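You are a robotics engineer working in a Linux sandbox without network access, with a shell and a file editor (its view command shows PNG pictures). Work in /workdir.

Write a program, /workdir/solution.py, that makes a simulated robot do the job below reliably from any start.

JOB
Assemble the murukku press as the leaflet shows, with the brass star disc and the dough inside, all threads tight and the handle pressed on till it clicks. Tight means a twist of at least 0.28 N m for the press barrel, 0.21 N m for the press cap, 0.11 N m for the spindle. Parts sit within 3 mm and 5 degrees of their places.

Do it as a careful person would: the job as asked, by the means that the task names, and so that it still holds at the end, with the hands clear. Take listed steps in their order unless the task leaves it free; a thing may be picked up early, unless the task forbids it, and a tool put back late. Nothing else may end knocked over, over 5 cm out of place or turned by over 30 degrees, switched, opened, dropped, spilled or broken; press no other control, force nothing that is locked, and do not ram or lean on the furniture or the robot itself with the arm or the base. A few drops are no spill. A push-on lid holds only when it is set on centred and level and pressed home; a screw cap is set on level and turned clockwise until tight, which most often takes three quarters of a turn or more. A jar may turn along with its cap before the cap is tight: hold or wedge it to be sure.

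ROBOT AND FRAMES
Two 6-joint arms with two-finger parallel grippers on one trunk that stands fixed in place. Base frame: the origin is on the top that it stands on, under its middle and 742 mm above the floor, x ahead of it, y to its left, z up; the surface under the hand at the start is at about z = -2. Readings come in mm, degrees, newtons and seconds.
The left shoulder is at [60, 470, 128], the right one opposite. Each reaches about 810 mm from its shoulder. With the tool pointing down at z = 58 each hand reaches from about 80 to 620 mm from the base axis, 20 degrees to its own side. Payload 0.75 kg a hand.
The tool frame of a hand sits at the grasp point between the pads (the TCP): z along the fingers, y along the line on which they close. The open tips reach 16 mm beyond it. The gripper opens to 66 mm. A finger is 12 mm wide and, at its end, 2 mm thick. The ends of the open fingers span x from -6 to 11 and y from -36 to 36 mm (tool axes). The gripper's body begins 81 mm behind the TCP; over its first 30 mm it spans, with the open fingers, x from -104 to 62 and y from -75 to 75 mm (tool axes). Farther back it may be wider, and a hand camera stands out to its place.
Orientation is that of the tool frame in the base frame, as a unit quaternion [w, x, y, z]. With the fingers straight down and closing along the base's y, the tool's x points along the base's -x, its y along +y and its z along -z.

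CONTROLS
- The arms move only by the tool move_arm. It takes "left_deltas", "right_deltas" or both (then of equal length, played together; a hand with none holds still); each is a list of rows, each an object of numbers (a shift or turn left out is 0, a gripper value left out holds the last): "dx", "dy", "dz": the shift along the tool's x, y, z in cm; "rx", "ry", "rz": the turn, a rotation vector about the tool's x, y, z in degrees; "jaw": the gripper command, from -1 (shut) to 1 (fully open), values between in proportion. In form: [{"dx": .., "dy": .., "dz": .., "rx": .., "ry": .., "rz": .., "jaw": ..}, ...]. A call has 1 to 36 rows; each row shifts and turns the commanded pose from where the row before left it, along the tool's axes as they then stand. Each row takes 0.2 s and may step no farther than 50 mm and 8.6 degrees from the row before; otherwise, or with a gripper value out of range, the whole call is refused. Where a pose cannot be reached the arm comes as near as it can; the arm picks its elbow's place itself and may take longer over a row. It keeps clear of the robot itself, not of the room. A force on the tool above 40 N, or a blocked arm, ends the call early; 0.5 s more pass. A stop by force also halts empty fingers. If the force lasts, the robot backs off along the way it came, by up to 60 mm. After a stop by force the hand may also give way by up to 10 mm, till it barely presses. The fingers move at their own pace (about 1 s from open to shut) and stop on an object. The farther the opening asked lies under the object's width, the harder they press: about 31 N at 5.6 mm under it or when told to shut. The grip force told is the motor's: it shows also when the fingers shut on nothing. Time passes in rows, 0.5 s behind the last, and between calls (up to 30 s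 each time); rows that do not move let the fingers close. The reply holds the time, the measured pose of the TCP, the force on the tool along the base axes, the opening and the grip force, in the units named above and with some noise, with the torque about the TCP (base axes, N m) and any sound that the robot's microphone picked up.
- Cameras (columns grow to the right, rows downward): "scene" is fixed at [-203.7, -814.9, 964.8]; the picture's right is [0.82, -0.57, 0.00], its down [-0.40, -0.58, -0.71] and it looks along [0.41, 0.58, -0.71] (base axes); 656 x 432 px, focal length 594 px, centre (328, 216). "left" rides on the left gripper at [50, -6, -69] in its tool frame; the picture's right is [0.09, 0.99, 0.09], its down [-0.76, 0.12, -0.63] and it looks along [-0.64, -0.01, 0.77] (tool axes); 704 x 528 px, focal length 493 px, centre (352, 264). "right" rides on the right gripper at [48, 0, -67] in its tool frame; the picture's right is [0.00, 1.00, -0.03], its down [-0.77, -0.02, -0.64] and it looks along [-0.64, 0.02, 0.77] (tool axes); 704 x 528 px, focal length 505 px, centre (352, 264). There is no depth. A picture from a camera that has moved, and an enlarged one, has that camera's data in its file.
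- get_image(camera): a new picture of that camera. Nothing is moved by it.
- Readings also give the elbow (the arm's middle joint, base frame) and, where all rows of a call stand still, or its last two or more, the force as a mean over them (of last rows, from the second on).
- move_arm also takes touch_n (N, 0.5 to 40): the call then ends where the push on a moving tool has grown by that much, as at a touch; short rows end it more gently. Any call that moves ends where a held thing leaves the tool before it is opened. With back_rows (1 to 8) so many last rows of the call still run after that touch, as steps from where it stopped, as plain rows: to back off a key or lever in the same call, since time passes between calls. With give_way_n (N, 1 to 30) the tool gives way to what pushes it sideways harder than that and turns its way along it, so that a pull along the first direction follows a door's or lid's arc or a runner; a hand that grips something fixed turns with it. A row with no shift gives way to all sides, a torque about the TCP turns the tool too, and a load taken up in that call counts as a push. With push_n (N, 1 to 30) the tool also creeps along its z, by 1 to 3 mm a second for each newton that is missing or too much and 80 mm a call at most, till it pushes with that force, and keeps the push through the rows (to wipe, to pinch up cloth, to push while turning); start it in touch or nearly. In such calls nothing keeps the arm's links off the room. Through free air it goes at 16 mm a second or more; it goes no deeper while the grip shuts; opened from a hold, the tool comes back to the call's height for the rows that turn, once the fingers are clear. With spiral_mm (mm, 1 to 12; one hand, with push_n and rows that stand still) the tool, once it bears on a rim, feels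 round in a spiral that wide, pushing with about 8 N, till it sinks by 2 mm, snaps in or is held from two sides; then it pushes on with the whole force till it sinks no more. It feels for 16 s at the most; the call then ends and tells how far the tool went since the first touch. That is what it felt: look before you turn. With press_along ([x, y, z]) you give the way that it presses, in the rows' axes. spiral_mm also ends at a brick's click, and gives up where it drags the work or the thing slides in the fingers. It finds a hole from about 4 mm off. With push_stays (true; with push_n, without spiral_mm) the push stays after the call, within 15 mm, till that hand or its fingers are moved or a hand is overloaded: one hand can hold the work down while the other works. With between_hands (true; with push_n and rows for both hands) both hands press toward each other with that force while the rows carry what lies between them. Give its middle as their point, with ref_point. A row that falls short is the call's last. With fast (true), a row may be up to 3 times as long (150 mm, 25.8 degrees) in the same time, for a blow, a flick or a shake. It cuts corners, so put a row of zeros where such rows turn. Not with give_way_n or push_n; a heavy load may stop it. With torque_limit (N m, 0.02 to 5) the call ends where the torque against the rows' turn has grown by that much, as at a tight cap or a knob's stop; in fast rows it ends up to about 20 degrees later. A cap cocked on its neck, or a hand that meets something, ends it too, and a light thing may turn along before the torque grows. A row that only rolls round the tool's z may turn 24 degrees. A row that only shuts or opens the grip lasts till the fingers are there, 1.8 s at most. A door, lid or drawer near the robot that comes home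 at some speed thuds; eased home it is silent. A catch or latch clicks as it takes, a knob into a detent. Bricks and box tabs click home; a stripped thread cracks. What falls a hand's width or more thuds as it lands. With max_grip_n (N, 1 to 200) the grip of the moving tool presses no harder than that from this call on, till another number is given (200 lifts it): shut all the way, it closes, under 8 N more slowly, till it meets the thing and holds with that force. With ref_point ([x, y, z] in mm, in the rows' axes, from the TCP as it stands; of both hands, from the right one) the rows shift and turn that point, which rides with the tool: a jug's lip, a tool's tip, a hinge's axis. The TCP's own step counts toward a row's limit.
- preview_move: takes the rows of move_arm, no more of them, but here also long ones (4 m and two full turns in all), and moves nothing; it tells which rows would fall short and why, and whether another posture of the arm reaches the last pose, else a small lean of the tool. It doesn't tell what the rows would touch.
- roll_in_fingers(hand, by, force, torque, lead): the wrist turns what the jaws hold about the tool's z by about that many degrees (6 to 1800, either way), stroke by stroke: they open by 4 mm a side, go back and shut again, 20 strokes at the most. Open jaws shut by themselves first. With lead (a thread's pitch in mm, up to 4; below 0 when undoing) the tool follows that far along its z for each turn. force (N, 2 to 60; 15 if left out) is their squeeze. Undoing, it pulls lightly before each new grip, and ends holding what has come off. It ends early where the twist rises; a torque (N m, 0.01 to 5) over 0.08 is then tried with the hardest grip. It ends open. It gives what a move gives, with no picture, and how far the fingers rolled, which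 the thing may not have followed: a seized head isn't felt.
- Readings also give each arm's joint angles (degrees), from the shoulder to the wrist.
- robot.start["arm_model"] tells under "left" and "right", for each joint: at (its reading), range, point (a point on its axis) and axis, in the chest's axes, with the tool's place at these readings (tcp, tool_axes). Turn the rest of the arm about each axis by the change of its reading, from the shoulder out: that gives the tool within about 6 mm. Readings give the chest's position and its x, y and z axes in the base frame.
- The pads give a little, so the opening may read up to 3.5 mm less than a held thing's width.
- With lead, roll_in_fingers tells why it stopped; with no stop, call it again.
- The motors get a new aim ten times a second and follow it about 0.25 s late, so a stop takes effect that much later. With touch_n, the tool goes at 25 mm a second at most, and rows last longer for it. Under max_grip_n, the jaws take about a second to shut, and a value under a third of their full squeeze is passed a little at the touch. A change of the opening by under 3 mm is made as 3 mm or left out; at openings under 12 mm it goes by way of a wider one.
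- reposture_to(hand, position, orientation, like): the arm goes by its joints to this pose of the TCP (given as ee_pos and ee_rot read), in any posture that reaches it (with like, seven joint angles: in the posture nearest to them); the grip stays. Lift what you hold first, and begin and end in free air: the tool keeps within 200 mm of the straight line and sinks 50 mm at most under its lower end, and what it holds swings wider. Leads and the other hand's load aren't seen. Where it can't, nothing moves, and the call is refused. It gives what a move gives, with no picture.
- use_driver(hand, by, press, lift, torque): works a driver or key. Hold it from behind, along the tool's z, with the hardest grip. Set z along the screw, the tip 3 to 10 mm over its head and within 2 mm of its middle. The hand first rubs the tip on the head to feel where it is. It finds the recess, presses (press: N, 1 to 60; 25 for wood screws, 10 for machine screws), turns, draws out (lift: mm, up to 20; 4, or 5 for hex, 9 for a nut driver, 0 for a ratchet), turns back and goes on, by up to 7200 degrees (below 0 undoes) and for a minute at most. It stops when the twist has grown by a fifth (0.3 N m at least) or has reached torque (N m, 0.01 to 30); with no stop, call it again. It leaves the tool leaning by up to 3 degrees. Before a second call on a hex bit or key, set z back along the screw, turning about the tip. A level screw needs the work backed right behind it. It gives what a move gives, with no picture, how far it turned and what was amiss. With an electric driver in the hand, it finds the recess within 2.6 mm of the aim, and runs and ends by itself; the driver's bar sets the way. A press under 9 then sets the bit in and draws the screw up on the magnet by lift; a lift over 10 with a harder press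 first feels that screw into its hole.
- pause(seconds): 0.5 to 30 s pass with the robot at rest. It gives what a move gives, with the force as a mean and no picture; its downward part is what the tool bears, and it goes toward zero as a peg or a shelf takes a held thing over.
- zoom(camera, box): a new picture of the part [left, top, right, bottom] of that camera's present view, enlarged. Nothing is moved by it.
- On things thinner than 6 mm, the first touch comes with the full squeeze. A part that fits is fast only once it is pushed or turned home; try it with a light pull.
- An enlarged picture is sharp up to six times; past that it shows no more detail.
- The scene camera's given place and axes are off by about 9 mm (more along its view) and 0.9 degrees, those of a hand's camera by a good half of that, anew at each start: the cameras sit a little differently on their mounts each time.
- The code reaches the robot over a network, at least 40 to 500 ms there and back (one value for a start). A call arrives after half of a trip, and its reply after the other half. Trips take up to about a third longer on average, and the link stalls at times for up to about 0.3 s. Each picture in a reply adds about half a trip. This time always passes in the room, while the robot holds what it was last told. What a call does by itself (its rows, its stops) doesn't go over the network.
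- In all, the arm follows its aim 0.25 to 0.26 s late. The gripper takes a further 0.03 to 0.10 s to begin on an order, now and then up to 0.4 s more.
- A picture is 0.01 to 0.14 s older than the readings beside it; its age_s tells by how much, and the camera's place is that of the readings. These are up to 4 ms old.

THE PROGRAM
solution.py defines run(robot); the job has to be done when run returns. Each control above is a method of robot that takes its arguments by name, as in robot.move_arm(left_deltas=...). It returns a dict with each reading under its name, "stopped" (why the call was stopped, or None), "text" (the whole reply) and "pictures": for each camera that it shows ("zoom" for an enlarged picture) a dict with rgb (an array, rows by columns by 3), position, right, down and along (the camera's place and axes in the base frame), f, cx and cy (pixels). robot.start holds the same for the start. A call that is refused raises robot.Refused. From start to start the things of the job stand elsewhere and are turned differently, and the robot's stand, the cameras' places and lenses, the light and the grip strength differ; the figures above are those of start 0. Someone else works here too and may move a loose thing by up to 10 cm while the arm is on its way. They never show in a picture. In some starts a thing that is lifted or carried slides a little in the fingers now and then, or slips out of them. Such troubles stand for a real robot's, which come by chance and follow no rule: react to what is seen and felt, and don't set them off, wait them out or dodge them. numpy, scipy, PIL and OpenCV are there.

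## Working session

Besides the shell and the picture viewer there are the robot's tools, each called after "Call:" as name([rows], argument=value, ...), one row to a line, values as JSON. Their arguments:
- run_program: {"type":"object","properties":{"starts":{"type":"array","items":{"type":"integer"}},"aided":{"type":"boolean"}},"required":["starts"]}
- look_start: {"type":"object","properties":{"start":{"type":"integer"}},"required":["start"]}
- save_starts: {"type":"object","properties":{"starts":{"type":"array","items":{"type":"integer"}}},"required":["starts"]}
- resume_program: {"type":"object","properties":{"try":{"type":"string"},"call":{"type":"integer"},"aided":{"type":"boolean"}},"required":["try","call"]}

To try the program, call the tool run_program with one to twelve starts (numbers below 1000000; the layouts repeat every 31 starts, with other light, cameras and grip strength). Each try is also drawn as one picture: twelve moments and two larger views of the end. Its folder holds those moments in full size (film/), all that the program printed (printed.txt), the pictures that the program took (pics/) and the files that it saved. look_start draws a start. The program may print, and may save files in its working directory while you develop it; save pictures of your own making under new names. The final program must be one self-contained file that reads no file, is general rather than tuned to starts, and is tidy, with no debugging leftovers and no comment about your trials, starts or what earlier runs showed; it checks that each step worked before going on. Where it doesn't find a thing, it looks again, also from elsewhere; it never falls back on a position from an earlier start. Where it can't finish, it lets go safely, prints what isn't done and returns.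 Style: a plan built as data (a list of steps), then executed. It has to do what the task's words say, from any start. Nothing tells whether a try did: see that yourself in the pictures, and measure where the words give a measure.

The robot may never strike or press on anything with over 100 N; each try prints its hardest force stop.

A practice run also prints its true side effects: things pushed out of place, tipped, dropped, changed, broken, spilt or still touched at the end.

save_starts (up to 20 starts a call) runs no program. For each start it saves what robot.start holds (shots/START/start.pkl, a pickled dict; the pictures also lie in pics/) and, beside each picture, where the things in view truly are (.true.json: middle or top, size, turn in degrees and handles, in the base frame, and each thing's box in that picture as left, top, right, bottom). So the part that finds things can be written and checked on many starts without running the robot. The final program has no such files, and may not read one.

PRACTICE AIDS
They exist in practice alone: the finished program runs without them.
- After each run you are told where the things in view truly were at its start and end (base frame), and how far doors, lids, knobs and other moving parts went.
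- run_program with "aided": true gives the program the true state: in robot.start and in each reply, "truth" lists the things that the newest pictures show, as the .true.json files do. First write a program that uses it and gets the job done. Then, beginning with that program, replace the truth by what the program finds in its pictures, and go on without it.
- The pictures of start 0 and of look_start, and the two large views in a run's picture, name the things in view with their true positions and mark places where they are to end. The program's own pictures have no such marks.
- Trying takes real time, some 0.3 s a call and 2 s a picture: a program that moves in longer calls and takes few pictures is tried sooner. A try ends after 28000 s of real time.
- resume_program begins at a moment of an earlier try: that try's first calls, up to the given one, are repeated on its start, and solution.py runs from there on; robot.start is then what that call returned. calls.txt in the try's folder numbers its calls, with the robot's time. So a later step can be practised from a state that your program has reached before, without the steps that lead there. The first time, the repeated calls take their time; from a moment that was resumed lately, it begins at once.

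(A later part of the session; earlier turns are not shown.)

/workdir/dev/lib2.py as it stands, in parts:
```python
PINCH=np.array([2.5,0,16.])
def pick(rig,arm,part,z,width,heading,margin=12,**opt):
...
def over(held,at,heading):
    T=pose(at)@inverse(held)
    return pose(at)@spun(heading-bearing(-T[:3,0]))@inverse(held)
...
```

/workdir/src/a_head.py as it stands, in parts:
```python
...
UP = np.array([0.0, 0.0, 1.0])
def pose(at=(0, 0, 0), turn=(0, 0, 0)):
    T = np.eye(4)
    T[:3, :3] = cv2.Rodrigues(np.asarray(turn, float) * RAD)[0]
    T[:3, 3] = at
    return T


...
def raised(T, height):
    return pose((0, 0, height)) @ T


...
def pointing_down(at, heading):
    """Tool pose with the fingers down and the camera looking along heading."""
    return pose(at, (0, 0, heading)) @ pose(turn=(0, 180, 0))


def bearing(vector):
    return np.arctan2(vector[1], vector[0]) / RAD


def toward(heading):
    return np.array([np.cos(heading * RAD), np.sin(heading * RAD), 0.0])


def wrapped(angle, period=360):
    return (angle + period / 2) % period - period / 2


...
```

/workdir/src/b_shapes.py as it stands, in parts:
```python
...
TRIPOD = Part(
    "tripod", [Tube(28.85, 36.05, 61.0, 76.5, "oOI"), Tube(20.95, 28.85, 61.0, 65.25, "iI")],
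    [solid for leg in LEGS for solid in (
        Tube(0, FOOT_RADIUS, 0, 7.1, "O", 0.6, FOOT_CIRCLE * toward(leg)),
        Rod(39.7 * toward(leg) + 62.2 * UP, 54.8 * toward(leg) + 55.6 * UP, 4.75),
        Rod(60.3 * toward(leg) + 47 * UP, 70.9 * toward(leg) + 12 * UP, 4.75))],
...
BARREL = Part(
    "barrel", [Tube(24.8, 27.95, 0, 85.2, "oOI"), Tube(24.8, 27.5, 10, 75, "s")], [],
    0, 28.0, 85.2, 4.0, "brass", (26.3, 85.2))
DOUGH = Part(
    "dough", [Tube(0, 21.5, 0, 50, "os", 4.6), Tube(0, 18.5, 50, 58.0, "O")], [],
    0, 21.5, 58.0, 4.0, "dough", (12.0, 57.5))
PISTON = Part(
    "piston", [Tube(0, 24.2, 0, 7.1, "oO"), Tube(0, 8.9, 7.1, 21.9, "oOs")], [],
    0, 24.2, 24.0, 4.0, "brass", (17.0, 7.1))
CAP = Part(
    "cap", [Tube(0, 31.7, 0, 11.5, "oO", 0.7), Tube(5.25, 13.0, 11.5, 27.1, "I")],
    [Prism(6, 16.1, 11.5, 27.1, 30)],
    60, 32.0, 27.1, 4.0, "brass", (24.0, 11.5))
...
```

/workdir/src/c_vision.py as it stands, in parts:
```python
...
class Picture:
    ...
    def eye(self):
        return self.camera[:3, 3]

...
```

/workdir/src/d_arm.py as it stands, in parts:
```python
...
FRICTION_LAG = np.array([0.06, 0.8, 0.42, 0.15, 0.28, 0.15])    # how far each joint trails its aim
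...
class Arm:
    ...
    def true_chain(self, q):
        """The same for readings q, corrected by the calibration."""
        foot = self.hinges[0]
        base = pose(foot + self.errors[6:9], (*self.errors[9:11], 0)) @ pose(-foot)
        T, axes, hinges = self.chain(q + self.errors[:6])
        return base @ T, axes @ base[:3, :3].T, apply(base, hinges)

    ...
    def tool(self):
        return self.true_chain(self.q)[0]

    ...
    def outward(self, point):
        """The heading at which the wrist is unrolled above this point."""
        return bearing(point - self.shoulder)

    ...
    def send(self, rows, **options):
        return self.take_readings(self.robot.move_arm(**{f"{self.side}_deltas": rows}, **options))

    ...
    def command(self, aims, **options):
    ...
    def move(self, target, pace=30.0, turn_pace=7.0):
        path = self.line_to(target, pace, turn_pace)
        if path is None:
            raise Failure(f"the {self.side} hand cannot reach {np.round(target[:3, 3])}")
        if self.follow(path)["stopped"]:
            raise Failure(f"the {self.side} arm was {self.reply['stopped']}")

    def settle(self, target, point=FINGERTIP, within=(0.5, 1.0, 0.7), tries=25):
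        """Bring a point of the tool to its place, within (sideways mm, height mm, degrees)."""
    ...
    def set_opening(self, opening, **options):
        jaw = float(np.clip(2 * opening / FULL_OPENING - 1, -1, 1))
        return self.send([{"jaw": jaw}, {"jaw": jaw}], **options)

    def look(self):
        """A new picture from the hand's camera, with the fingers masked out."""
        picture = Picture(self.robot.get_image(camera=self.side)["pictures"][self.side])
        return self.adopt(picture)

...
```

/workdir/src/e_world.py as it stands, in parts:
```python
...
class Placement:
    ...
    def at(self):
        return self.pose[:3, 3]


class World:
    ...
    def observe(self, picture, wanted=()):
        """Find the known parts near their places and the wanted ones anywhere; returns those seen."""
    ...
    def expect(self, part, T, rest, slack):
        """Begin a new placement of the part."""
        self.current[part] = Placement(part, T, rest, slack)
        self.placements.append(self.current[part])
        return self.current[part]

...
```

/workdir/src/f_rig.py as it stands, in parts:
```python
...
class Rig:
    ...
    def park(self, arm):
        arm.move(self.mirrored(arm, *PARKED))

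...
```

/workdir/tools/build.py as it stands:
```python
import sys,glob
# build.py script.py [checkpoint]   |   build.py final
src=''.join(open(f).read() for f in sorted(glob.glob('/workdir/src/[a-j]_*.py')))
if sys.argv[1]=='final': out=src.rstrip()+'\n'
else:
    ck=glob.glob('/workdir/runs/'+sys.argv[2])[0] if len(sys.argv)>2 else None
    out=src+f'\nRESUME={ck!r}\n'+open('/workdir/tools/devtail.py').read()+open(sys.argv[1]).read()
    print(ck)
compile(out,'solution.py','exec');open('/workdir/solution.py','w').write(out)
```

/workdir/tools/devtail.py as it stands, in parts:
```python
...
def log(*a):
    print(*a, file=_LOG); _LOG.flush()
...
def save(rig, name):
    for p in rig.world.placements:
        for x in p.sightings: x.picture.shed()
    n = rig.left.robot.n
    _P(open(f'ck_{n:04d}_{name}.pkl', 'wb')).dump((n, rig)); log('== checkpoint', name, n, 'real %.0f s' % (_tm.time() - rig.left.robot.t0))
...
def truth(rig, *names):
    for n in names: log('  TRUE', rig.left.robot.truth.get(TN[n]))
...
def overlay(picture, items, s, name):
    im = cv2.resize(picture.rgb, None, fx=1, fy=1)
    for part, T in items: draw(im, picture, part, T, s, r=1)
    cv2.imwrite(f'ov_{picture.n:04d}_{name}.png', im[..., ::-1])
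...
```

```bash
cd /workdir && grep -v "^   #.*get_image" runs/011_start2/log.txt | sed "s/'size[^]]*\], //" | cut -c1-460
```

```text
   #115 t207 move_a {'left_deltas': 12} p[191.3, -30.0, 146.5] F[-4.6, 16.2, -11.8] M[0.1, 0.21, 0.05] o54.8 g29.5  
   defl [ 0.07  0.92  0.46 -0.42  0.24  0.65] q6 56.30
z [ 0.6   2.58 73.66]
   #116 t210 move_a {'left_deltas': 12} p[189.1, -34.1, 147.3] F[0.3, -2.1, -2.9] M[0.5, 0.38, 0.1] o54.8 g29.6  
   defl [-0.04  1.12 -0.1  -0.3   0.2   0.67] q6 -33.22
z [ 1.79  0.12 74.36]
  TRUE {'name': 'press barrel', 'centre': [192.0, -37.0, 108.0], 'yaw': -62.0, 'tilt': 1, 'foot_top_z': [65.0, 150.0]}
  TRUE {'name': 'press tripod', 'centre': [175.0, -37.0, 30.0], 'yaw': 86.0, 'tilt': 1, 'foot_top_z': [-10.0, 70.0]}
   #118 t212 move_a {'left_deltas': 2} p[189.1, -34.1, 147.3] F[-1.1, 1.7, -5.9] M[0.01, 0.31, 0.01] o54.8 g30.3  
   #119 t213 move_a {'left_deltas': 2} p[189.7, -34.0, 147.5] F[-0.7, 2.6, -3.4] M[0.05, 0.11, 0.02] o65.8 g0.2  
   #120 t215 move_a {'left_deltas': 7} p[189.2, -33.3, 149.3] F[-6.9, 25.8, -7.5] M[-0.39, -0.06, -0.01] o65.8 g0.1  
   #121 t216 move_a {'left_deltas': 2} p[188.9, -33.3, 140.4] F[3.1, -12.1, 6.3] M[0.4, 0.03, -0.04] o65.8 g0.1  
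   #122 t217 move_a {'left_deltas': 2} p[188.0, -32.5, 141.9] F[-4.1, 17.1, -8.0] M[-0.37, -0.2, -0.02] o65.8 g0.0  
   #123 t218 move_a {'left_deltas': 2} p[187.9, -33.0, 142.4] F[-4.0, 16.6, -6.0] M[0.19, -0.01, 0.0] o65.8 g0.1  
  settled True 3 calls, miss [-0.13  0.01  0.49 -0.32  0.05  0.09] sag [ 0.11  0.97 -0.32 -0.69  0.15  0.26]
  TRUE {'name': 'press barrel', 'centre': [193.0, -39.0, 107.0], 'yaw': -61.0, 'tilt': 0, 'foot_top_z': [65.0, 149.0]}
  TRUE {'name': 'press tripod', 'centre': [175.0, -38.0, 29.0], 'yaw': 86.0, 'tilt': 0, 'foot_top_z': [-9.0, 67.0]}
== checkpoint started 124 real 17 s
   #125 t246 roll_i {'hand': 'left', 'by': 1200, 'force': 20, 'torque': 0.36, 'lead': 2} p[186.9, -32.2, 181.7] F[-5.6, 19.2, -9.6] M[-0.42, -0.04, 0.09] o66.1 g0.1 STOP:the force on the tool changed by as much as was asked; the commanded pose is now the measured one ['stopped: the force on the tool changed by as much as was asked; the commanded pose is now the measured one', 'fingers rolled: 150.0', 'strokes: 2']
time: 245.5
left_ee_pos: [186.9, -32.2, 181.7]
left_ee_rot: [0.032, 0.819, -0.572, -0.021]
left_contact_force: [-5.6, 19.2, -9.6]
left_ft_torque: [-0.42, -0.04, 0.09]
left_opening: 66.1
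left_grip_force: 0.1
left_joint angles: [74.1, 34.4, 0.0, 48.1, 4.4, 97.0, -175.2]
left_elbow: [120.1, 259.9, 342.1]
right_ee_pos: [233.1, -347.8, 212.9]
right_ee_rot: [-0.005, -0.343, 0.939, 0.0]
right_contact_for
  TRUE {'name': 'press barrel', 'centre': [190.0, -40.0, 106.0], 'yaw': 148.0, 'tilt': 0, 'foot_top_z': [64.0, 148.0]}
  TRUE {'name': 'press tripod', 'centre': [172.0, -38.0, 29.0], 'yaw': 82.0, 'tilt': 0, 'foot_top_z': [-9.0, 67.0]}
[  74.14   34.43   48.11    4.41   96.98 -175.2 ]
== checkpoint rolled 126 real 37 s
   #127 t247 repost {'hand': 'left'} p[185.4, -32.1, 181.1] F[3.9, -11.9, 7.0] M[0.21, -0.03, -0.01] o66.1 g0.1  
   #128 t252 move_a {'left_deltas': 22} p[177.1, -23.9, 132.7] F[9.3, -23.2, 5.5] M[0.34, 0.14, -0.06] o66.1 g0.0  
   #129 t253 move_a {'left_deltas': 2} p[182.9, -30.1, 141.6] F[-7.5, 25.4, -7.9] M[-0.28, -0.19, 0.04] o66.1 g0.0  
   #130 t254 move_a {'left_deltas': 2} p[186.8, -33.0, 141.0] F[-7.6, 24.8, -7.3] M[-0.34, -0.17, 0.08] o66.1 g0.0  
   #131 t255 move_a {'left_deltas': 2} p[188.1, -33.0, 143.2] F[-1.9, 7.0, -0.9] M[0.11, 0.09, -0.04] o66.1 g0.0  
   #132 t256 move_a {'left_deltas': 2} p[188.3, -32.2, 139.5] F[3.6, -13.5, 6.6] M[0.43, 0.01, 0.02] o66.1 g0.1  
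   #133 t257 move_a {'left_deltas': 2} p[187.6, -32.0, 142.6] F[-5.3, 19.4, -6.7] M[-0.35, -0.16, 0.05] o66.1 g0.0  
   #134 t258 move_a {'left_deltas': 2} p[188.1, -33.5, 144.8] F[-5.7, 20.2, -5.9] M[0.22, -0.04, 0.01] o66.1 g0.1  
   #135 t259 move_a {'left_deltas': 2} p[188.6, -35.3, 143.7] F[-0.8, -4.2, 2.6] M[-0.22, -0.17, 0.05] o66.1 g0.2  
   #136 t260 move_a {'left_deltas': 2} p[188.5, -31.6, 140.2] F[-0.1, -2.8, -0.3] M[-0.29, -0.19, 0.06] o66.1 g0.1  
   #137 t261 move_a {'left_deltas': 2} p[189.6, -32.3, 142.7] F[-1.5, 6.6, -2.5] M[0.35, 0.17, -0.04] o66.1 g0.1  
   #138 t262 move_a {'left_deltas': 2} p[188.8, -33.5, 142.6] F[-4.5, 17.8, -5.9] M[-0.35, -0.13, 0.0] o66.1 g0.1  
   #139 t263 move_a {'left_deltas': 2} p[187.3, -33.4, 142.6] F[-3.1, 10.5, -2.5] M[-0.35, -0.16, 0.05] o66.1 g0.2  
   #140 t264 move_a {'left_deltas': 2} p[188.9, -32.9, 142.4] F[-1.1, 6.8, -2.4] M[-0.36, -0.03, -0.01] o66.1 g0.1  
   #141 t265 move_a {'left_deltas': 2} p[187.3, -33.1, 142.8] F[-0.6, 1.0, 0.9] M[0.09, -0.1, 0.0] o66.1 g0.0  
   #142 t266 move_a {'left_deltas': 2} p[187.9, -33.8, 142.5] F[3.3, -10.4, 7.0] M[0.33, 0.16, -0.03] o66.1 g0.1  
   #143 t268 move_a {'left_deltas': 2} p[187.8, -32.6, 140.5] F[2.3, -11.7, 6.8] M[0.24, 0.13, -0.02] o66.1 g0.1  
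  settled True 16 calls, miss [-0.28  0.6  -1.42  0.26  0.26 -0.07] sag [ 0.08  0.96  0.28 -0.02 -0.14  0.27]
   #144 t269 move_a {'left_deltas': 2} p[187.5, -32.5, 140.4] F[-4.0, 15.0, -0.2] M[-0.49, -0.06, 0.04] o54.5 g29.5  
   #145 t270 move_a {'left_deltas': 1} p[187.6, -32.5, 140.4] F[1.9, -9.5, 4.8] M[0.45, 0.02, 0.02] o54.5 g30.3  
   defl [ 0.1   0.97 -0.04  0.12  0.01  0.51] q6 -4.40
   #146 t270 move_a {'left_deltas': 1} p[187.6, -32.5, 140.4] F[0.0, -2.2, -0.2] M[-0.02, -0.13, 0.11] o54.5 g30.3  
   defl [ 0.1   0.96 -0.04  0.1   0.    0.62] q6 -5.29
   #147 t271 move_a {'left_deltas': 1} p[187.7, -32.5, 140.4] F[0.0, -2.2, 0.8] M[-0.04, -0.06, 0.07] o54.5 g29.6  
   defl [ 0.1   0.97 -0.04  0.09  0.01  0.71] q6 -6.19
   #148 t272 move_a {'left_deltas': 1} p[187.7, -32.5, 140.4] F[-0.7, -2.0, 0.5] M[-0.06, -0.08, 0.12] o54.5 g29.6  
   defl [ 0.09  0.97 -0.05  0.09  0.01  0.54] q6 -7.37
   #149 t273 move_a {'left_deltas': 1} p[187.8, -32.5, 140.3] F[6.0, -20.4, 13.1] M[0.44, -0.01, 0.12] o54.5 g29.6  
   defl [ 0.08  0.97 -0.04  0.1  -0.02  0.42] q6 -8.49
   #150 t274 move_a {'left_deltas': 1} p[187.8, -32.5, 140.3] F[2.5, -10.3, 7.2] M[0.21, -0.05, 0.09] o54.5 g29.4  
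   defl [ 0.08  0.97 -0.04  0.1  -0.01  0.64] q6 -9.26
   #151 t275 move_a {'left_deltas': 1} p[187.9, -32.4, 140.3] F[-0.5, 1.1, 2.1] M[-0.03, -0.2, 0.09] o54.5 g29.8  
   defl [ 0.07  0.97 -0.03  0.1   0.01  0.43] q6 -10.47
   #152 t276 move_a {'left_deltas': 1} p[187.9, -32.4, 140.3] F[3.2, -12.2, 5.8] M[0.33, -0.03, 0.08] o54.5 g30.2  
   defl [ 0.07  0.97 -0.04  0.1   0.01  0.75] q6 -11.15
   #153 t276 move_a {'left_deltas': 1} p[187.9, -32.4, 140.3] F[-0.6, 0.3, 0.4] M[0.13, -0.07, 0.07] o54.5 g29.5  
   defl [ 0.1   0.97 -0.03  0.01  0.    0.53] q6 -12.38
   #154 t277 move_a {'left_deltas': 1} p[188.0, -32.4, 140.3] F[-1.2, 0.5, 0.5] M[0.14, -0.1, 0.07] o54.5 g29.6  
   defl [ 0.08  0.97 -0.04  0.04 -0.    0.31] q6 -13.59
   #155 t278 move_a {'left_deltas': 1} p[188.0, -32.4, 140.3] F[-0.5, -2.2, 0.5] M[0.19, -0.03, 0.09] o54.5 g29.3  
   defl [ 0.09  0.97 -0.04  0.03  0.    0.57] q6 -14.34
   #156 t279 move_a {'left_deltas': 1} p[188.1, -32.4, 140.3] F[-1.3, 1.2, -0.4] M[-0.02, -0.07, 0.08] o54.5 g29.9  
   defl [ 0.07  0.96 -0.03  0.05 -0.02  0.32] q6 -15.58
  TRUE {'name': 'press barrel', 'centre': [190.0, -40.0, 106.0], 'yaw': -135.0, 'tilt': 0, 'foot_top_z': [64.0, 148.0]}
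  TRUE {'name': 'press tripod', 'centre': [172.0, -37.0, 29.0], 'yaw': 82.0, 'tilt': 0, 'foot_top_z': [-9.0, 67.0]}
```

```bash
cd /workdir && cat >> dev/lib2.py <<'E'
STIFF=np.array([0.75,4.6,4.0,1.36,0.65,0.18])
def bear(arm,force):
    T,ax,hi=arm.true_chain(arm.q);tau=np.cross(ax,(T[:3,3]-hi)/1000)@(-force*UP)
    return (tau/STIFF+np.sign(tau)*FRICTION_LAG)*[0,1,1,0,0,0]
def roll(arm,angle,pace=8,**opt):
    n=int(abs(angle)/pace-1e-6)+1;sg=np.sign(arm.axes[5]@arm.home_pose[:3,2])
    r=arm.send([{'rz':angle/n}]*n,**opt);arm.aim=arm.aim+np.eye(6)[5]*sg*angle
    log('   defl',arm.q-arm.aim,'q6 %.2f'%arm.q[5],arm.tool[:3,3]);return r
E
cat dev/lib2.py - > dev/s3.py <<'E'
def script(rig):
    W=rig.world;s=W.scale;arm=rig.left
    for k in range(5):
        roll(arm,arm.q[5]-135,20);arm.set_opening(0);arm.command([arm.q-arm.sag+f*bear(arm,7) for f in(.5,1)])
        for i in range(18):
            roll(arm,15)
            if arm.q[5]-arm.aim[5]>1.3: break
        arm.look();truth(rig,'barrel','tripod')
        if arm.q[5]-arm.aim[5]>1.3: break
        arm.command([arm.q-arm.sag]*2);arm.set_opening(66);save(rig,'stroke')
    save(rig,'snug')
    for i in range(24):
        roll(arm,2)
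        if i%4==3: arm.look();truth(rig,'barrel','tripod')
E
python tools/build.py dev/s3.py '011*/ck_0124*'
cat > tools/show.sh <<'E'
#!/bin/bash
grep -v "^   #.*\(get_image\|zoom\)" /workdir/runs/$1*/log.txt | sed "s/'size[^]]*\], //; s/move_a {'\(left\|right\)_deltas': /mv /; s/'name': //" | cut -c1-${2:-260}
E
chmod +x tools/show.sh
```

```text
/workdir/runs/011_start2/ck_0124_started.pkl
```

Call:
resume_program(try="011_start2", call=124, aided=true)

```text
start 2: the program ran to its end; ended at 345 s after 119 calls; force stops 0; side effects: press barrel is still touched; picture: runs/012_start2/film.png
truly, at the start (base frame, mm): press tripod middle [351.0, -43.0, 29.0], turned -161.0 degrees; star disc middle [242.0, 211.0, 5.0], turned 101.0 degrees; dough roll middle [367.0, 288.0, 24.0], turned 29.0 degrees; piston middle [285.0, -291.0, 7.0], turned 103.0 degrees; press barrel middle [366.0, 183.0, 37.0], turned -47.0 degrees; press cap middle [419.0, -227.0, 9.0], turned 124.0 degrees; spindle middle [458.0, -344.0, 44.0], turned -40.0 degrees; wooden handle middle [320.0, -383.0, 4.0], turned -164.0 degrees; disc tray middle [315.0, 259.0, -2.0], turned -93.0 degrees; noodle disc middle [243.0, 313.0, 5.0], turned -93.0 degrees; murukku press leaflet middle [604.0, 23.0, 124.0], turned -84.0 degrees; spindle tray middle [373.0, -309.0, 8.0], turned -76.0 degrees
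truly, at the end (base frame, mm): press tripod middle [172.0, -24.0, 29.0], turned 57.0 degrees; star disc middle [188.0, -34.0, 58.0], turned -57.0 degrees; piston middle [285.0, -291.0, 7.0], turned 103.0 degrees; press barrel middle [187.0, -34.0, 101.0], turned -7.0 degrees; press cap middle [419.0, -227.0, 9.0], turned 124.0 degrees; spindle middle [458.0, -344.0, 44.0], turned -40.0 degrees; wooden handle middle [320.0, -383.0, 4.0], turned -164.0 degrees; spindle tray middle [373.0, -309.0, 8.0], turned -76.0 degrees; napkin middle [359.0, -570.0, 14.0], its own corners [[359.0, -552.0, -8.0], [357.0, -671.0, 0.0], [395.0, -684.0, -8.0], [426.0, -448.0, -8.0]], 30% lying open; disc tray middle [315.0, 259.0, -2.0], turned -93.0 degrees; murukku press leaflet middle [604.0, 23.0, 124.0], turned -84.0 degrees
```

```bash
cd /workdir && tools/show.sh 012 | awk '/^   #/{sub(/ p\[[^]]*\]/,""); printf "\n%s", $0; next} /defl/{printf "%s", $0; next} {printf "\n%s", $0}' | sed 's/  */ /g'
```

```text
 #125 t220 mv 7} F[-3.7, 11.3, -5.5] M[-0.09, 0.09, -0.03] o65.8 g0.1 defl [ 0.06 0.86 -0.17 -0.37 0.11 -0.11] q6 134.56 [193.09 -36.88 138.82]
 #126 t222 mv 2} F[-1.9, 8.9, 0.8] M[-0.19, -0.15, -0.01] o53.9 g30.2 
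 #127 t223 mv 2} F[4.2, -10.5, 11.9] M[0.26, 0.1, -0.04] o53.9 g30.3 
 #128 t224 mv 2} F[-1.2, 0.3, 6.7] M[-0.06, 0.0, 0.1] o53.9 g30.5 defl [ 0.01 -0.59 -1.17 -0.39 -0.1 0.87] q6 120.33 [195.12 -37.42 138.7 ]
 #129 t226 mv 2} F[-0.3, 2.7, 7.0] M[0.06, 0.07, 0.1] o53.9 g29.8 defl [ 0.02 -0.57 -1.17 -0.39 -0.02 0.73] q6 105.19 [194.92 -37.22 138.51]
 #130 t226 mv 2} F[0.4, -0.4, 8.5] M[0.32, 0.1, 0.11] o53.9 g30.0 defl [ 0.01 -0.53 -1.17 -0.39 0.06 0.87] q6 90.33 [194.93 -36.89 138.13]
 #131 t228 mv 2} F[-2.3, 5.7, 5.6] M[-0.33, -0.02, 0.15] o53.9 g29.9 defl [-0.03 -0.51 -1.16 -0.32 0.14 0.61] q6 75.07 [194.94 -36.6 137.93]
 #132 t229 mv 2} F[-1.9, 7.5, 5.4] M[-0.42, -0.01, 0.14] o53.9 g30.1 defl [-0.01 -0.45 -1.25 -0.35 0.38 0.96] q6 60.42 [194.78 -36.12 137.81]
 #133 t230 mv 2} F[2.3, -9.4, 15.2] M[-0.22, -0.3, 0.12] o53.9 g30.6 defl [-0.03 -0.46 -1.2 -0.37 0.44 0.83] q6 45.29 [194.88 -35.68 137.71]
 #134 t231 mv 2} F[6.0, -16.0, 19.1] M[0.22, 0.06, 0.1] o53.9 g29.8 defl [-0.01 -0.47 -1.18 -0.6 0.49 0.91] q6 30.37 [195.46 -35.28 137.63]
 #135 t232 mv 2} F[3.4, -6.7, 15.3] M[-0.01, -0.02, 0.11] o53.9 g29.7 defl [-0.08 -0.47 -1.16 -0.56 0.52 0.99] q6 15.45 [195.87 -34.98 137.52]
 #136 t233 mv 2} F[3.8, -6.8, 14.9] M[0.12, 0.01, 0.05] o53.9 g29.6 defl [-0.12 -0.5 -1.08 -0.58 0.47 0.74] q6 0.20 [196.29 -34.72 137.35]
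 #137 t234 mv 2} F[1.3, -0.1, 8.8] M[0.41, 0.09, 0.06] o53.9 g29.5 defl [-0.18 -0.55 -0.97 -0.59 0.36 0.66] q6 -14.88 [196.77 -34.58 137.26]
 #138 t235 mv 2} F[-1.4, 8.9, 4.5] M[0.32, 0.33, 0.07] o53.9 g30.0 defl [-0.24 -0.54 -1.01 -0.57 0.31 1.12] q6 -29.42 [197.35 -34.73 137.37]
 #139 t236 mv 2} F[4.7, -9.2, 13.3] M[0.56, 0.29, 0.03] o53.9 g29.7 defl [-0.28 -0.54 -0.97 -0.57 0.26 0.73] q6 -44.81 [197.75 -34.68 137.17]
 #140 t237 mv 2} F[-0.1, 7.3, 6.5] M[0.45, 0.27, 0.08] o53.9 g29.6 defl [-0.29 -0.54 -0.94 -0.62 0.17 0.85] q6 -59.69 [198.06 -34.82 137.1 ]
 #141 t238 mv 2} F[7.8, -17.8, 18.8] M[0.59, 0.25, 0.06] o53.9 g30.0 defl [-0.29 -0.51 -0.95 -0.68 -0.04 0.81] q6 -74.73 [198.37 -35.47 136.82]
 #142 t239 mv 2} F[8.0, -20.0, 18.5] M[0.61, 0.19, 0.06] o53.9 g30.0 defl [-0.3 -0.52 -0.88 -0.69 -0.25 0.83] q6 -89.71 [198.66 -35.93 136.61]
 #143 t240 mv 2} F[4.5, -10.1, 10.1] M[0.27, 0.12, 0.08] o53.9 g29.5 defl [-0.26 -0.53 -0.84 -0.79 -0.32 1.02] q6 -104.52 [198.74 -36.01 136.44]
 #144 t241 mv 2} F[6.0, -14.1, 12.3] M[0.3, -0.15, 0.06] o53.9 g29.4 defl [-0.25 -0.63 -0.66 -0.76 -0.54 0.62] q6 -119.92 [198.54 -36.19 136.44]
 #145 t242 mv 2} F[3.4, -11.5, 11.1] M[0.22, -0.04, 0.1] o53.9 g30.3 defl [-0.25 -0.67 -0.63 -0.7 -0.58 0.76] q6 -134.78 [198.36 -36.24 136.61]
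 TRUE {'press barrel', 'centre': [192.0, -38.0, 106.0], 'yaw': 30.0, 'tilt': 0, 'foot_top_z': [63.0, 148.0]}
 TRUE {'press tripod', 'centre': [175.0, -37.0, 30.0], 'yaw': 86.0, 'tilt': 0, 'foot_top_z': [-9.0, 68.0]}
 #147 t244 mv 2} F[7.8, -26.4, 8.9] M[0.93, -0.08, 0.0] o53.9 g30.2 
 #148 t245 mv 2} F[-1.8, 5.9, -4.0] M[-0.37, -0.21, 0.05] o65.8 g0.1 
== checkpoint stroke 148 real 36 s
 #149 t249 mv 14} F[3.1, -6.9, 1.9] M[0.35, 0.16, -0.1] o65.8 g0.0 defl [ 0.08 0.9 -0.33 -0.42 0.33 0.04] q6 134.81 [197.55 -35.9 137.35]
 #150 t250 mv 2} F[-5.6, 16.6, -3.9] M[-0.45, 0.0, 0.01] o53.9 g29.9 
 #151 t251 mv 2} F[-2.2, 6.7, 7.4] M[0.05, -0.18, -0.03] o53.9 g29.5 
 #152 t253 mv 2} F[-1.2, 4.3, 7.2] M[0.02, 0.12, 0.1] o53.9 g29.7 defl [ 0.03 -0.75 -0.96 -0.52 -0.14 0.97] q6 120.79 [197.13 -36. 136.91]
 #153 t254 mv 2} F[-2.5, 10.1, 6.2] M[-0.1, 0.08, 0.08] o53.9 g29.9 defl [-0.01 -0.68 -1.07 -0.43 -0.03 1.1 ] q6 105.92 [197.17 -36. 136.87]
 #154 t255 mv 2} F[0.2, -3.0, 9.4] M[0.07, -0.02, 0.06] o53.9 g29.5 defl [-0.03 -0.67 -1.05 -0.37 -0.05 0.9 ] q6 90.72 [197.17 -36.02 136.68]
 #155 t256 mv 2} F[5.3, -15.3, 16.4] M[0.71, 0.14, 0.0] o53.9 g29.8 defl [-0.04 -0.66 -1.06 -0.36 -0. 0.87] q6 75.69 [197.14 -35.88 136.64]
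 #156 t257 mv 2} F[2.7, -5.7, 9.7] M[0.23, -0.14, 0.06] o53.9 g30.3 defl [-0.02 -0.68 -1. -0.39 -0.04 0.69] q6 60.51 [197.05 -35.84 136.54]
 #157 t258 mv 2} F[5.2, -15.5, 16.8] M[0.82, -0.05, 0.06] o53.9 g30.0 defl [-0.02 -0.69 -1. -0.39 -0.05 0.88] q6 45.70 [197.05 -35.86 136.55]
 #158 t259 mv 2} F[6.0, -21.8, 18.9] M[0.72, -0.18, 0.03] o53.9 g29.7 defl [ 0.03 -0.63 -1.02 -0.44 -0.26 0.77] q6 30.59 [197.03 -36.69 136.16]
 #159 t260 mv 2} F[5.7, -15.2, 13.4] M[0.21, 0.09, 0.08] o53.9 g30.3 defl [ 0.02 -0.63 -1. -0.4 -0.28 0.95] q6 15.77 [196.93 -36.73 136.08]
 #160 t261 mv 2} F[7.5, -26.3, 19.3] M[0.48, 0.0, 0.04] o53.9 g30.1 defl [ 0.01 -0.77 -0.72 -0.38 -0.57 0.96] q6 0.77 [196.93 -36.71 135.85]
 #161 t262 mv 2} F[-1.1, 4.9, 6.0] M[-0.54, -0.15, 0.12] o53.9 g29.4 defl [ 0.02 -0.83 -0.6 -0.35 -0.66 0.77] q6 -14.41 [196.74 -36.61 135.76]
 #162 t264 mv 2} F[2.8, -11.8, 11.7] M[0.07, 0.15, 0.11] o53.9 g30.8 defl [ 0.01 -0.81 -0.64 -0.29 -0.5 0.89] q6 -29.30 [196.52 -36.24 135.74]
 #163 t265 mv 2} F[-2.8, 8.9, 3.5] M[-0.29, 0.1, 0.13] o53.9 g29.7 defl [-0.02 -0.78 -0.69 -0.26 -0.35 0.78] q6 -44.40 [196.55 -35.86 135.73]
 #164 t266 mv 2} F[0.6, 0.2, 9.3] M[-0.04, 0.32, 0.08] o53.9 g30.0 defl [-0.02 -0.74 -0.74 -0.23 -0.24 0.98] q6 -59.20 [196.46 -35.69 135.65]
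 #165 t267 mv 2} F[-3.5, 8.1, 4.1] M[-0.13, 0.21, 0.12] o53.9 g30.0 defl [ 0.02 -0.73 -0.76 -0.31 -0.15 0.85] q6 -74.34 [196.26 -35.47 135.66]
 #166 t268 mv 2} F[-4.1, 15.0, 2.1] M[-0.2, -0.13, 0.11] o53.9 g29.9 defl [ 0. -0.7 -0.79 -0.27 -0.06 0.81] q6 -89.37 [196.26 -35.28 135.53]
 #167 t269 mv 2} F[-1.9, 6.4, 3.8] M[0.06, -0.12, 0.1] o53.9 g29.9 defl [ 0.04 -0.7 -0.77 -0.37 -0.07 0.58] q6 -104.60 [196.24 -35.25 135.38]
 #168 t270 mv 2} F[-2.3, 4.5, 5.2] M[0.19, -0.2, 0.11] o53.9 g29.9 defl [ 0.08 -0.7 -0.74 -0.47 -0.04 0.68] q6 -119.50 [196.17 -35.07 135.3 ]
 #169 t271 mv 2} F[-0.7, 0.8, 8.1] M[0.55, -0.07, 0.04] o53.9 g30.1 defl [ 0.09 -0.71 -0.7 -0.5 -0.07 0.78] q6 -134.40 [196.15 -35. 135.19]
 TRUE {'press barrel', 'centre': [192.0, -38.0, 104.0], 'yaw': 120.0, 'tilt': 1, 'foot_top_z': [62.0, 147.0]}
 TRUE {'press tripod', 'centre': [175.0, -37.0, 30.0], 'yaw': 86.0, 'tilt': 1, 'foot_top_z': [-9.0, 69.0]}
 #171 t272 mv 2} F[3.3, -5.3, 0.6] M[0.41, 0.23, -0.07] o53.9 g29.7 
 #172 t274 mv 2} F[5.9, -19.7, 5.8] M[0.39, -0.02, -0.03] o65.8 g0.0 
== checkpoint stroke 172 real 73 s
 #173 t277 mv 14} F[5.4, -18.1, 4.8] M[0.27, 0.15, -0.08] o65.8 g0.0 defl [ 0.1 1.04 -0.09 -0.37 -0.2 -0.36] q6 134.60 [195.25 -35.72 133.39]
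 #174 t279 mv 2} F[-0.5, 2.5, -0.6] M[-0.35, -0.09, -0.03] o53.9 g30.2 
 #175 t280 mv 2} F[-0.5, -3.7, 9.5] M[0.18, -0.18, -0.01] o53.9 g30.0 
 #176 t281 mv 2} F[4.7, -15.0, 14.6] M[0.59, 0.18, 0.0] o53.9 g29.5 defl [ 0. -0.66 -0.99 -0.37 -0.23 0.67] q6 120.41 [196.65 -35.64 132.59]
 #177 t282 mv 2} F[3.6, -13.3, 14.2] M[0.48, 0.08, 0.06] o53.9 g29.7 defl [-0.05 -0.69 -0.93 -0.23 -0.22 0.57] q6 105.31 [196.57 -35.38 132.52]
 #178 t283 mv 2} F[-0.3, 3.0, 6.6] M[0.06, 0.01, 0.11] o53.9 g30.3 defl [-0.04 -0.65 -1.01 -0.25 -0.04 0.95] q6 90.69 [196.46 -35.08 132.55]
 #179 t284 mv 2} F[-2.8, 10.8, 3.5] M[-0.12, -0.26, 0.11] o53.9 g29.9 defl [-0.05 -0.65 -1.02 -0.23 -0.03 0.95] q6 75.69 [196.46 -35.07 132.63]
 #180 t286 mv 2} F[-2.1, 8.1, 4.7] M[0.14, -0.19, 0.13] o53.9 g29.9 defl [ 0.02 -0.64 -1.05 -0.35 0.06 1.07] q6 60.81 [196.24 -34.92 132.64]
 #181 t286 mv 2} F[-1.7, 0.9, 7.6] M[0.16, -0.23, 0.12] o53.9 g30.2 defl [ 0.04 -0.64 -1.02 -0.38 0.05 0.74] q6 45.48 [196.16 -34.89 132.58]
 #182 t288 mv 2} F[1.4, -6.0, 10.6] M[0.33, -0.17, 0.07] o53.9 g29.8 defl [ 0.14 -0.52 -1.06 -0.25 0.13 0.86] q6 30.60 [194.74 -35.11 131.62]
 #183 t289 mv 2} F[6.0, -22.2, 18.4] M[0.64, -0.16, 0.05] o53.9 g30.1 defl [ 0.17 -0.56 -0.96 -0.31 0.03 0.89] q6 15.63 [194.68 -35.14 131.54]
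 #184 t290 mv 2} F[-6.2, 16.0, 0.3] M[-0.48, -0.32, 0.11] o53.9 g29.9 defl [ 0.17 -0.55 -0.96 -0.26 0.03 0.9 ] q6 0.64 [194.53 -35.13 131.42]
 #185 t291 mv 2} F[-3.8, 6.5, 3.3] M[-0.36, -0.1, 0.1] o53.9 g30.2 defl [ 0.17 -0.53 -1.01 -0.26 0.08 0.75] q6 -14.51 [194.47 -35.16 131.42]
 #186 t292 mv 2} F[5.3, -19.7, 18.4] M[0.49, 0.1, 0.03] o53.9 g29.9 defl [ 0.18 -0.52 -1. -0.26 0.06 0.83] q6 -29.43 [194.47 -35.19 131.34]
 #187 t293 mv 2} F[-1.2, 1.8, 6.6] M[-0.17, 0.24, 0.1] o53.9 g29.3 defl [ 0.18 -0.53 -0.95 -0.24 0.04 0.86] q6 -44.40 [194.36 -35.11 131.12]
 #188 t294 mv 2} F[1.3, -8.0, 11.4] M[0.57, 0.32, 0.02] o53.9 g30.1 defl [ 0.17 -0.51 -0.95 -0.25 0.07 0.96] q6 -59.30 [194.47 -34.97 130.99]
 #189 t295 mv 2} F[-0.2, -4.0, 8.5] M[0.11, 0.24, 0.09] o53.9 g29.5 defl [ 0.16 -0.51 -0.94 -0.22 0.08 0.78] q6 -74.48 [194.39 -34.89 130.89]
 #190 t296 mv 2} F[1.2, -8.8, 10.7] M[0.47, 0.05, 0.03] o53.9 g30.6 defl [ 0.15 -0.49 -0.93 -0.21 0.11 0.6 ] q6 -89.66 [194.38 -34.75 130.67]
 #191 t297 mv 2} F[5.7, -18.0, 15.0] M[0.76, 0.12, 0.02] o53.9 g30.2 defl [ 0.17 -0.5 -0.86 -0.25 0.07 0.88] q6 -104.38 [194.38 -34.64 130.39]
 #192 t298 mv 2} F[3.5, -14.8, 14.9] M[0.86, 0.04, 0.03] o53.9 g30.0 defl [ 0.16 -0.52 -0.8 -0.24 -0. 0.69] q6 -119.57 [194.41 -34.64 130.21]
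 #193 t299 mv 2} F[0.9, -7.4, 10.1] M[0.83, -0.07, -0.02] o53.9 g29.7 defl [ 0.21 -0.49 -0.8 -0.36 0.01 0.75] q6 -134.51 [194.36 -34.62 130.02]
 TRUE {'press barrel', 'centre': [190.0, -37.0, 102.0], 'yaw': -149.0, 'tilt': 0, 'foot_top_z': [60.0, 144.0]}
 TRUE {'press tripod', 'centre': [173.0, -35.0, 29.0], 'yaw': 84.0, 'tilt': 0, 'foot_top_z': [-9.0, 67.0]}
 #195 t301 mv 2} F[2.3, -6.2, 3.6] M[0.49, 0.18, -0.03] o53.9 g29.9 
 #196 t302 mv 2} F[3.7, -10.0, 2.7] M[0.38, 0.04, -0.03] o65.8 g0.1 
== checkpoint stroke 196 real 109 s
 #197 t306 mv 14} F[4.1, -9.9, 1.7] M[0.16, 0.06, -0.02] o65.8 g0.1 defl [ 0.06 1.07 0.04 -0.37 -0.28 -0.28] q6 134.54 [193.74 -35.02 127.33]
 #198 t307 mv 2} F[1.0, -5.6, -0.6] M[0.04, -0.15, 0.0] o53.9 g29.6 
 #199 t309 mv 2} F[1.8, -8.3, 13.2] M[-0.21, -0.43, -0.03] o53.9 g29.6 
 #200 t310 mv 2} F[1.3, -2.4, 10.2] M[-0.14, -0.15, 0.15] o53.9 g30.0 defl [ 0.04 -0.7 -1.04 -0.48 -0.03 0.85] q6 120.47 [193.82 -34.22 126.91]
 #201 t311 mv 2} F[2.7, -9.8, 13.2] M[0.44, 0.0, 0.03] o53.9 g30.2 defl [ 0.01 -0.72 -1.01 -0.33 -0.02 0.88] q6 105.49 [193.58 -34.15 126.98]
 #202 t312 mv 2} F[-2.6, 8.1, 5.8] M[-0.06, -0.11, 0.07] o53.9 g30.2 defl [ 0. -0.68 -1.03 -0.28 0.05 0.85] q6 90.47 [193.45 -34. 126.68]
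 #203 t313 mv 2} F[2.5, -9.6, 11.8] M[0.58, 0.01, 0.05] o53.9 g29.5 defl [ 0.01 -0.66 -1.01 -0.28 0.07 0.86] q6 75.48 [193.36 -33.89 126.48]
 #204 t314 mv 2} F[-1.4, 5.8, 6.8] M[0.09, -0.14, 0.12] o53.9 g30.0 defl [ 0.02 -0.63 -0.95 -0.36 0.09 0.89] q6 60.50 [193.47 -33.54 125.92]
 #205 t315 mv 2} F[1.0, -8.6, 10.8] M[0.62, -0.2, 0.05] o53.9 g29.9 defl [ 0.06 -0.59 -0.97 -0.48 0.13 0.89] q6 45.51 [193.46 -33.47 125.61]
 #206 t316 mv 2} F[-0.2, -2.2, 9.1] M[0.28, -0.49, 0.07] o53.9 g30.0 defl [ 0.07 -0.68 -0.77 -0.47 -0.06 1.19] q6 30.80 [193.35 -33.43 125.39]
 #207 t317 mv 2} F[0.5, -6.7, 9.7] M[0.29, -0.56, 0.07] o53.9 g30.2 defl [ 0.09 -0.68 -0.75 -0.55 -0.03 0.77] q6 15.39 [193.36 -33.26 125.31]
 #208 t318 mv 2} F[0.9, -3.1, 9.9] M[0.42, -0.46, 0.04] o53.9 g30.1 defl [ 0.13 -0.69 -0.74 -0.69 -0.05 0.86] q6 0.48 [193.49 -33.2 125.26]
 #209 t319 mv 2} F[0.5, -2.5, 7.8] M[0.43, -0.36, 0.04] o53.9 g29.7 defl [ 0.1 -0.68 -0.74 -0.67 -0.03 0.76] q6 -14.62 [193.67 -33.08 125.14]
 #210 t320 mv 2} F[1.1, -3.3, 10.9] M[0.45, 0.02, 0.04] o53.9 g29.7 defl [ 0.09 -0.66 -0.75 -0.68 -0.02 0.78] q6 -29.60 [193.76 -33.05 125.04]
 #211 t322 mv 2} F[3.9, -9.5, 12.0] M[0.45, 0.1, 0.03] o53.9 g29.6 defl [ 0.07 -0.67 -0.72 -0.7 -0.06 1.08] q6 -44.31 [193.97 -33.01 124.98]
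 #212 t323 mv 2} F[2.9, -9.3, 15.4] M[0.22, -0.19, 0.66] o54.2 g30.5 defl [ 0.02 -0.61 -0.74 -0.66 -0.02 2.78] q6 -57.60 [194.29 -32.88 124.53]
 TRUE {'press barrel', 'centre': [190.0, -36.0, 101.0], 'yaw': 19.0, 'tilt': 0, 'foot_top_z': [59.0, 143.0]}
 TRUE {'press tripod', 'centre': [172.0, -33.0, 29.0], 'yaw': 82.0, 'tilt': 0, 'foot_top_z': [-9.0, 67.0]}
== checkpoint snug 213 real 136 s
 #214 t324 mv 1} F[1.9, -6.3, 12.9] M[-0.24, -0.34, 0.55] o54.2 g29.9 defl [-0.01 -0.61 -0.65 -0.58 -0.12 2.26] q6 -60.13 [194.27 -32.87 124.11]
 #215 t325 mv 1} F[-5.7, 13.3, 2.7] M[-0.55, -0.42, 0.63] o54.2 g29.8 defl [-0.01 -0.56 -0.64 -0.63 -0.05 2.58] q6 -61.81 [194.38 -32.55 123.55]
 #216 t325 mv 1} F[-2.4, 4.9, 7.2] M[-0.17, -0.28, 0.81] o54.2 g30.3 defl [-0.03 -0.52 -0.64 -0.58 -0.03 2.91] q6 -63.47 [194.39 -32.47 123.21]
 #217 t326 mv 1} F[3.7, -13.1, 13.4] M[-0.05, -0.28, 0.64] o54.2 g29.5 defl [-0.05 -0.5 -0.64 -0.55 -0.04 2.81] q6 -65.57 [194.48 -32.47 123.02]
 TRUE {'press barrel', 'centre': [190.0, -35.0, 101.0], 'yaw': 14.0, 'tilt': 0, 'foot_top_z': [59.0, 143.0]}
 TRUE {'press tripod', 'centre': [172.0, -31.0, 29.0], 'yaw': 77.0, 'tilt': 0, 'foot_top_z': [-9.0, 67.0]}
 #219 t327 mv 1} F[-1.1, 2.9, 6.6] M[-0.4, -0.39, 0.67] o54.5 g30.1 defl [-0.05 -0.46 -0.63 -0.55 -0.04 2.85] q6 -67.54 [194.49 -32.43 122.62]
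 #220 t328 mv 1} F[-2.1, 4.6, 5.5] M[-0.42, -0.41, 0.61] o54.5 g30.1 defl [-0.08 -0.41 -0.62 -0.52 -0.02 2.63] q6 -69.76 [194.59 -32.29 122.11]
 #221 t329 mv 1} F[-1.2, 1.2, 5.7] M[-0.41, -0.41, 0.65] o54.5 g29.4 defl [-0.11 -0.38 -0.61 -0.52 -0.05 2.42] q6 -71.97 [194.91 -32.27 121.83]
 #222 t330 mv 1} F[1.7, -8.5, 10.5] M[0.01, -0.2, 0.67] o54.5 g30.4 defl [-0.1 -0.37 -0.57 -0.58 -0.05 2.78] q6 -73.60 [194.97 -32.07 121.5 ]
 TRUE {'press barrel', 'centre': [190.0, -35.0, 101.0], 'yaw': 9.0, 'tilt': 0, 'foot_top_z': [59.0, 143.0]}
 TRUE {'press tripod', 'centre': [173.0, -29.0, 29.0], 'yaw': 72.0, 'tilt': 0, 'foot_top_z': [-9.0, 67.0]}
 #224 t331 mv 1} F[-2.6, 10.1, 1.1] M[-0.53, -0.46, 0.65] o54.5 g30.3 defl [-0.17 -0.36 -0.53 -0.54 -0.08 2.85] q6 -75.53 [195.4 -31.93 121.24]
 #225 t332 mv 1} F[1.1, -2.6, 3.8] M[-0.26, -0.24, 0.56] o54.8 g30.2 defl [-0.17 -0.32 -0.53 -0.65 -0.04 2.78] q6 -77.60 [195.73 -31.66 120.84]
 #226 t333 mv 1} F[-5.2, 14.5, 0.4] M[-0.63, -0.47, 0.64] o54.8 g29.9 defl [-0.18 -0.3 -0.51 -0.7 -0.02 2.6 ] q6 -79.78 [195.93 -31.45 120.54]
 #227 t334 mv 1} F[-0.9, 2.1, 6.1] M[-0.32, -0.3, 0.55] o54.8 g30.8 defl [-0.2 -0.25 -0.52 -0.66 -0.05 2.43] q6 -81.96 [196.02 -31.61 120.16]
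 TRUE {'press barrel', 'centre': [190.0, -35.0, 101.0], 'yaw': 3.0, 'tilt': 0, 'foot_top_z': [59.0, 143.0]}
 TRUE {'press tripod', 'centre': [174.0, -28.0, 29.0], 'yaw': 66.0, 'tilt': 0, 'foot_top_z': [-9.0, 67.0]}
 #229 t335 mv 1} F[3.5, -5.2, 10.4] M[0.34, -0.09, 0.49] o54.8 g30.6 defl [-0.22 -0.2 -0.55 -0.72 -0.06 2.31] q6 -84.07 [196.41 -31.62 119.86]
 #230 t336 mv 1} F[-0.8, 4.5, 4.5] M[-0.25, -0.21, 0.54] o54.8 g30.1 defl [-0.27 -0.18 -0.57 -0.68 -0.05 2.47] q6 -85.92 [196.79 -31.56 119.74]
 #231 t337 mv 1} F[5.7, -13.6, 11.2] M[0.37, -0.12, 0.63] o54.8 g29.6 defl [-0.32 -0.17 -0.54 -0.68 -0.16 2.61] q6 -87.78 [197.3 -31.69 119.56]
 #232 t338 mv 1} F[-4.0, 17.1, 0.1] M[-0.42, -0.1, 0.4] o54.2 g29.9 defl [-0.34 -0.12 -0.64 -0.91 -0.03 1.98] q6 -90.40 [198.19 -31.34 119.59]
 TRUE {'press barrel', 'centre': [190.0, -35.0, 101.0], 'yaw': -2.0, 'tilt': 0, 'foot_top_z': [59.0, 143.0]}
 TRUE {'press tripod', 'centre': [175.0, -27.0, 29.0], 'yaw': 62.0, 'tilt': 0, 'foot_top_z': [-9.0, 67.0]}
 #234 t339 mv 1} F[6.9, -12.7, 10.9] M[0.3, 0.0, 0.42] o53.9 g29.9 defl [-0.46 -0.07 -0.68 -0.87 -0.04 1.88] q6 -92.50 [199.2 -31.28 119.33]
 #235 t339 mv 1} F[8.4, -18.3, 14.8] M[0.22, 0.07, 0.47] o53.9 g29.7 defl [-0.51 -0.11 -0.63 -0.89 -0.15 2.23] q6 -94.15 [199.73 -31.32 119.41]
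 #236 t340 mv 1} F[8.4, -16.7, 13.0] M[0.14, 0.05, 0.58] o53.6 g29.2 defl [-0.55 -0.17 -0.52 -1.04 -0.33 2.61] q6 -95.77 [200.64 -31.29 119.45]
 #237 t341 mv 1} F[3.6, -1.3, 4.4] M[0.0, -0.01, 0.59] o53.6 g28.9 defl [-0.56 -0.15 -0.51 -0.88 -0.34 2.68] q6 -97.70 [200.22 -31.39 119.13]
 TRUE {'press barrel', 'centre': [189.0, -35.0, 101.0], 'yaw': -3.0, 'tilt': 0, 'foot_top_z': [59.0, 143.0]}
 TRUE {'press tripod', 'centre': [174.0, -26.0, 29.0], 'yaw': 61.0, 'tilt': 0, 'foot_top_z': [-9.0, 67.0]}
 #239 t342 mv 1} F[2.8, 2.8, 3.4] M[-0.31, -0.39, 0.65] o53.6 g29.3 defl [-0.56 -0.15 -0.46 -0.94 -0.39 2.7 ] q6 -99.69 [200.41 -31.34 118.94]
 #240 t343 mv 1} F[8.1, -16.8, 12.6] M[0.17, -0.05, 0.66] o53.6 g29.3 defl [-0.52 -0.12 -0.47 -0.96 -0.35 2.69] q6 -101.70 [200.09 -31.29 118.71]
 #241 t344 mv 1} F[7.5, -11.2, 10.0] M[0.3, 0.08, 0.09] o52.8 g27.1 defl [-0.57 -0.13 -0.37 -1.14 -0.55 0.81] q6 -105.57 [201.22 -31.28 118.25]
 #242 t345 mv 1} F[-0.6, 10.1, -0.6] M[-0.52, -0.42, 0.43] o52.5 g25.7 defl [-0.59 -0.11 -0.37 -1.06 -0.43 1.79] q6 -106.59 [201. -30.95 118.12]
 TRUE {'press barrel', 'centre': [187.0, -34.0, 101.0], 'yaw': -7.0, 'tilt': 0, 'foot_top_z': [59.0, 143.0]}
 TRUE {'press tripod', 'centre': [172.0, -24.0, 29.0], 'yaw': 57.0, 'tilt': 0, 'foot_top_z': [-9.0, 67.0]}
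```

```bash
cd /workdir && cat >> dev/lib2.py <<'E'
def inspect(rig,arm,part,rest,h):
    W=rig.world;s=W.scale;tri=W.current[TRIPOD];top=tri.at+(rest+part.height)*s*UP
    W.expect(part,pose(tri.at+rest*s*UP),rest*s,(3,1))
    T=pointing_down(top+45*UP-35*toward(h),h)
    arm.move(pose((0,0,T[2,3]-arm.tool[2,3]))@arm.tool,10);arm.set_opening(66);arm.move(T);p=arm.look();W.observe(p);overlay(p,[(x.part,x.pose) for x in W.current.values()],s,'insp')
    log('INSPECT',part.name,W.current[part].at,(W.current[part].at[2]-W.table)/s);truth(rig,part.name,'tripod')
def offer(rig,arm,held,at,h,depth,within=(0.4,1.5,0.6)):
    T=over(held,at+4*UP,h)
    arm.move(pose((0,0,T[2,3]+8-arm.tool[2,3]))@arm.tool);arm.move(raised(T,8));arm.move(raised(T,1),5);arm.settle(T,held[:3,3],within)
    arm.move(raised(T,-4-depth),3);log('OFFER z',(arm.tool@held)[:3,3]-at)
E
cat dev/lib2.py - > dev/s4.py <<'E'
def script(rig):
    W=rig.world;s=W.scale;arm=rig.left;h=arm.outward(W.current[TRIPOD].at)
    arm.command([arm.q-arm.sag]*2);arm.set_opening(66)
    inspect(rig,arm,BARREL,68,h)
    held=pick(rig,arm,DOUGH,46*s,43*s,-180,max_grip_n=4)
    offer(rig,arm,held,W.current[BARREL].at+85.2*s*UP,h,44*s,(0.8,2,0.8));arm.look();truth(rig,'dough')
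    arm.set_opening(50,max_grip_n=200);arm.move(raised(arm.tool,30),10);arm.look();truth(rig,'dough');rig.park(arm);save(rig,'dough')
    arm=rig.right;h=arm.outward(W.current[TRIPOD].at);arm.set_opening(66)
    arm.move(pointing_down(W.current[BARREL].at+(85.2*s+45)*UP-25*toward(h),h));p=arm.look();W.observe(p)
    held=pick(rig,arm,PISTON,11*s,18*s,60)
    offer(rig,arm,held,W.current[BARREL].at+85.2*s*UP,h,29*s);arm.look();truth(rig,'piston','dough')
    arm.set_opening(22);arm.move(raised(arm.tool,50),5);arm.look();truth(rig,'piston','dough');save(rig,'piston')
    y=bearing(W.current[CAP].pose[:3,0]);PINCH[0]=0.5
    held=rig.held=pick(rig,arm,CAP,13.5*s,28*s,90+wrapped(y+30-90,60),16)
    offer(rig,arm,held,W.current[BARREL].at+85.2*s*UP,h+150,8);arm.look();truth(rig,'cap');save(rig,'capset')
E
python tools/build.py dev/s4.py '012*/ck_0213*'
```

```text
/workdir/runs/012_start2/ck_0213_snug.pkl
```

Call:
resume_program(try="012_start2", call=213, aided=true)

```text
start 2: the program ran to its end; ended at 469 s after 97 calls; force stops 0; side effects: press cap is still touched; picture: runs/013_start2/film.png
truly, at the start (base frame, mm): press tripod middle [351.0, -43.0, 29.0], turned -161.0 degrees; star disc middle [242.0, 211.0, 5.0], turned 101.0 degrees; dough roll middle [367.0, 288.0, 24.0], turned 29.0 degrees; piston middle [285.0, -291.0, 7.0], turned 103.0 degrees; press barrel middle [366.0, 183.0, 37.0], turned -47.0 degrees; press cap middle [419.0, -227.0, 9.0], turned 124.0 degrees; spindle middle [458.0, -344.0, 44.0], turned -40.0 degrees; wooden handle middle [320.0, -383.0, 4.0], turned -164.0 degrees; disc tray middle [315.0, 259.0, -2.0], turned -93.0 degrees; noodle disc middle [243.0, 313.0, 5.0], turned -93.0 degrees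; murukku press leaflet middle [604.0, 23.0, 124.0], turned -84.0 degrees; spindle tray middle [373.0, -309.0, 8.0], turned -76.0 degrees
truly, at the end (base frame, mm): press tripod middle [173.0, -32.0, 29.0], turned 82.0 degrees; star disc middle [192.0, -34.0, 58.0], turned -32.0 degrees; dough roll middle [189.0, -31.0, 88.0], turned 126.0 degrees; piston middle [191.0, -34.0, 128.0], turned 118.0 degrees; press barrel middle [191.0, -34.0, 101.0], turned 20.0 degrees; press cap middle [191.0, -33.0, 157.0], turned -108.0 degrees; spindle middle [458.0, -344.0, 44.0], turned -40.0 degrees; wooden handle middle [320.0, -383.0, 4.0], turned -164.0 degrees; disc tray middle [315.0, 259.0, -2.0], turned -93.0 degrees; spindle tray middle [373.0, -309.0, 8.0], turned -76.0 degrees; murukku press leaflet middle [604.0, 23.0, 124.0], turned -84.0 degrees
```

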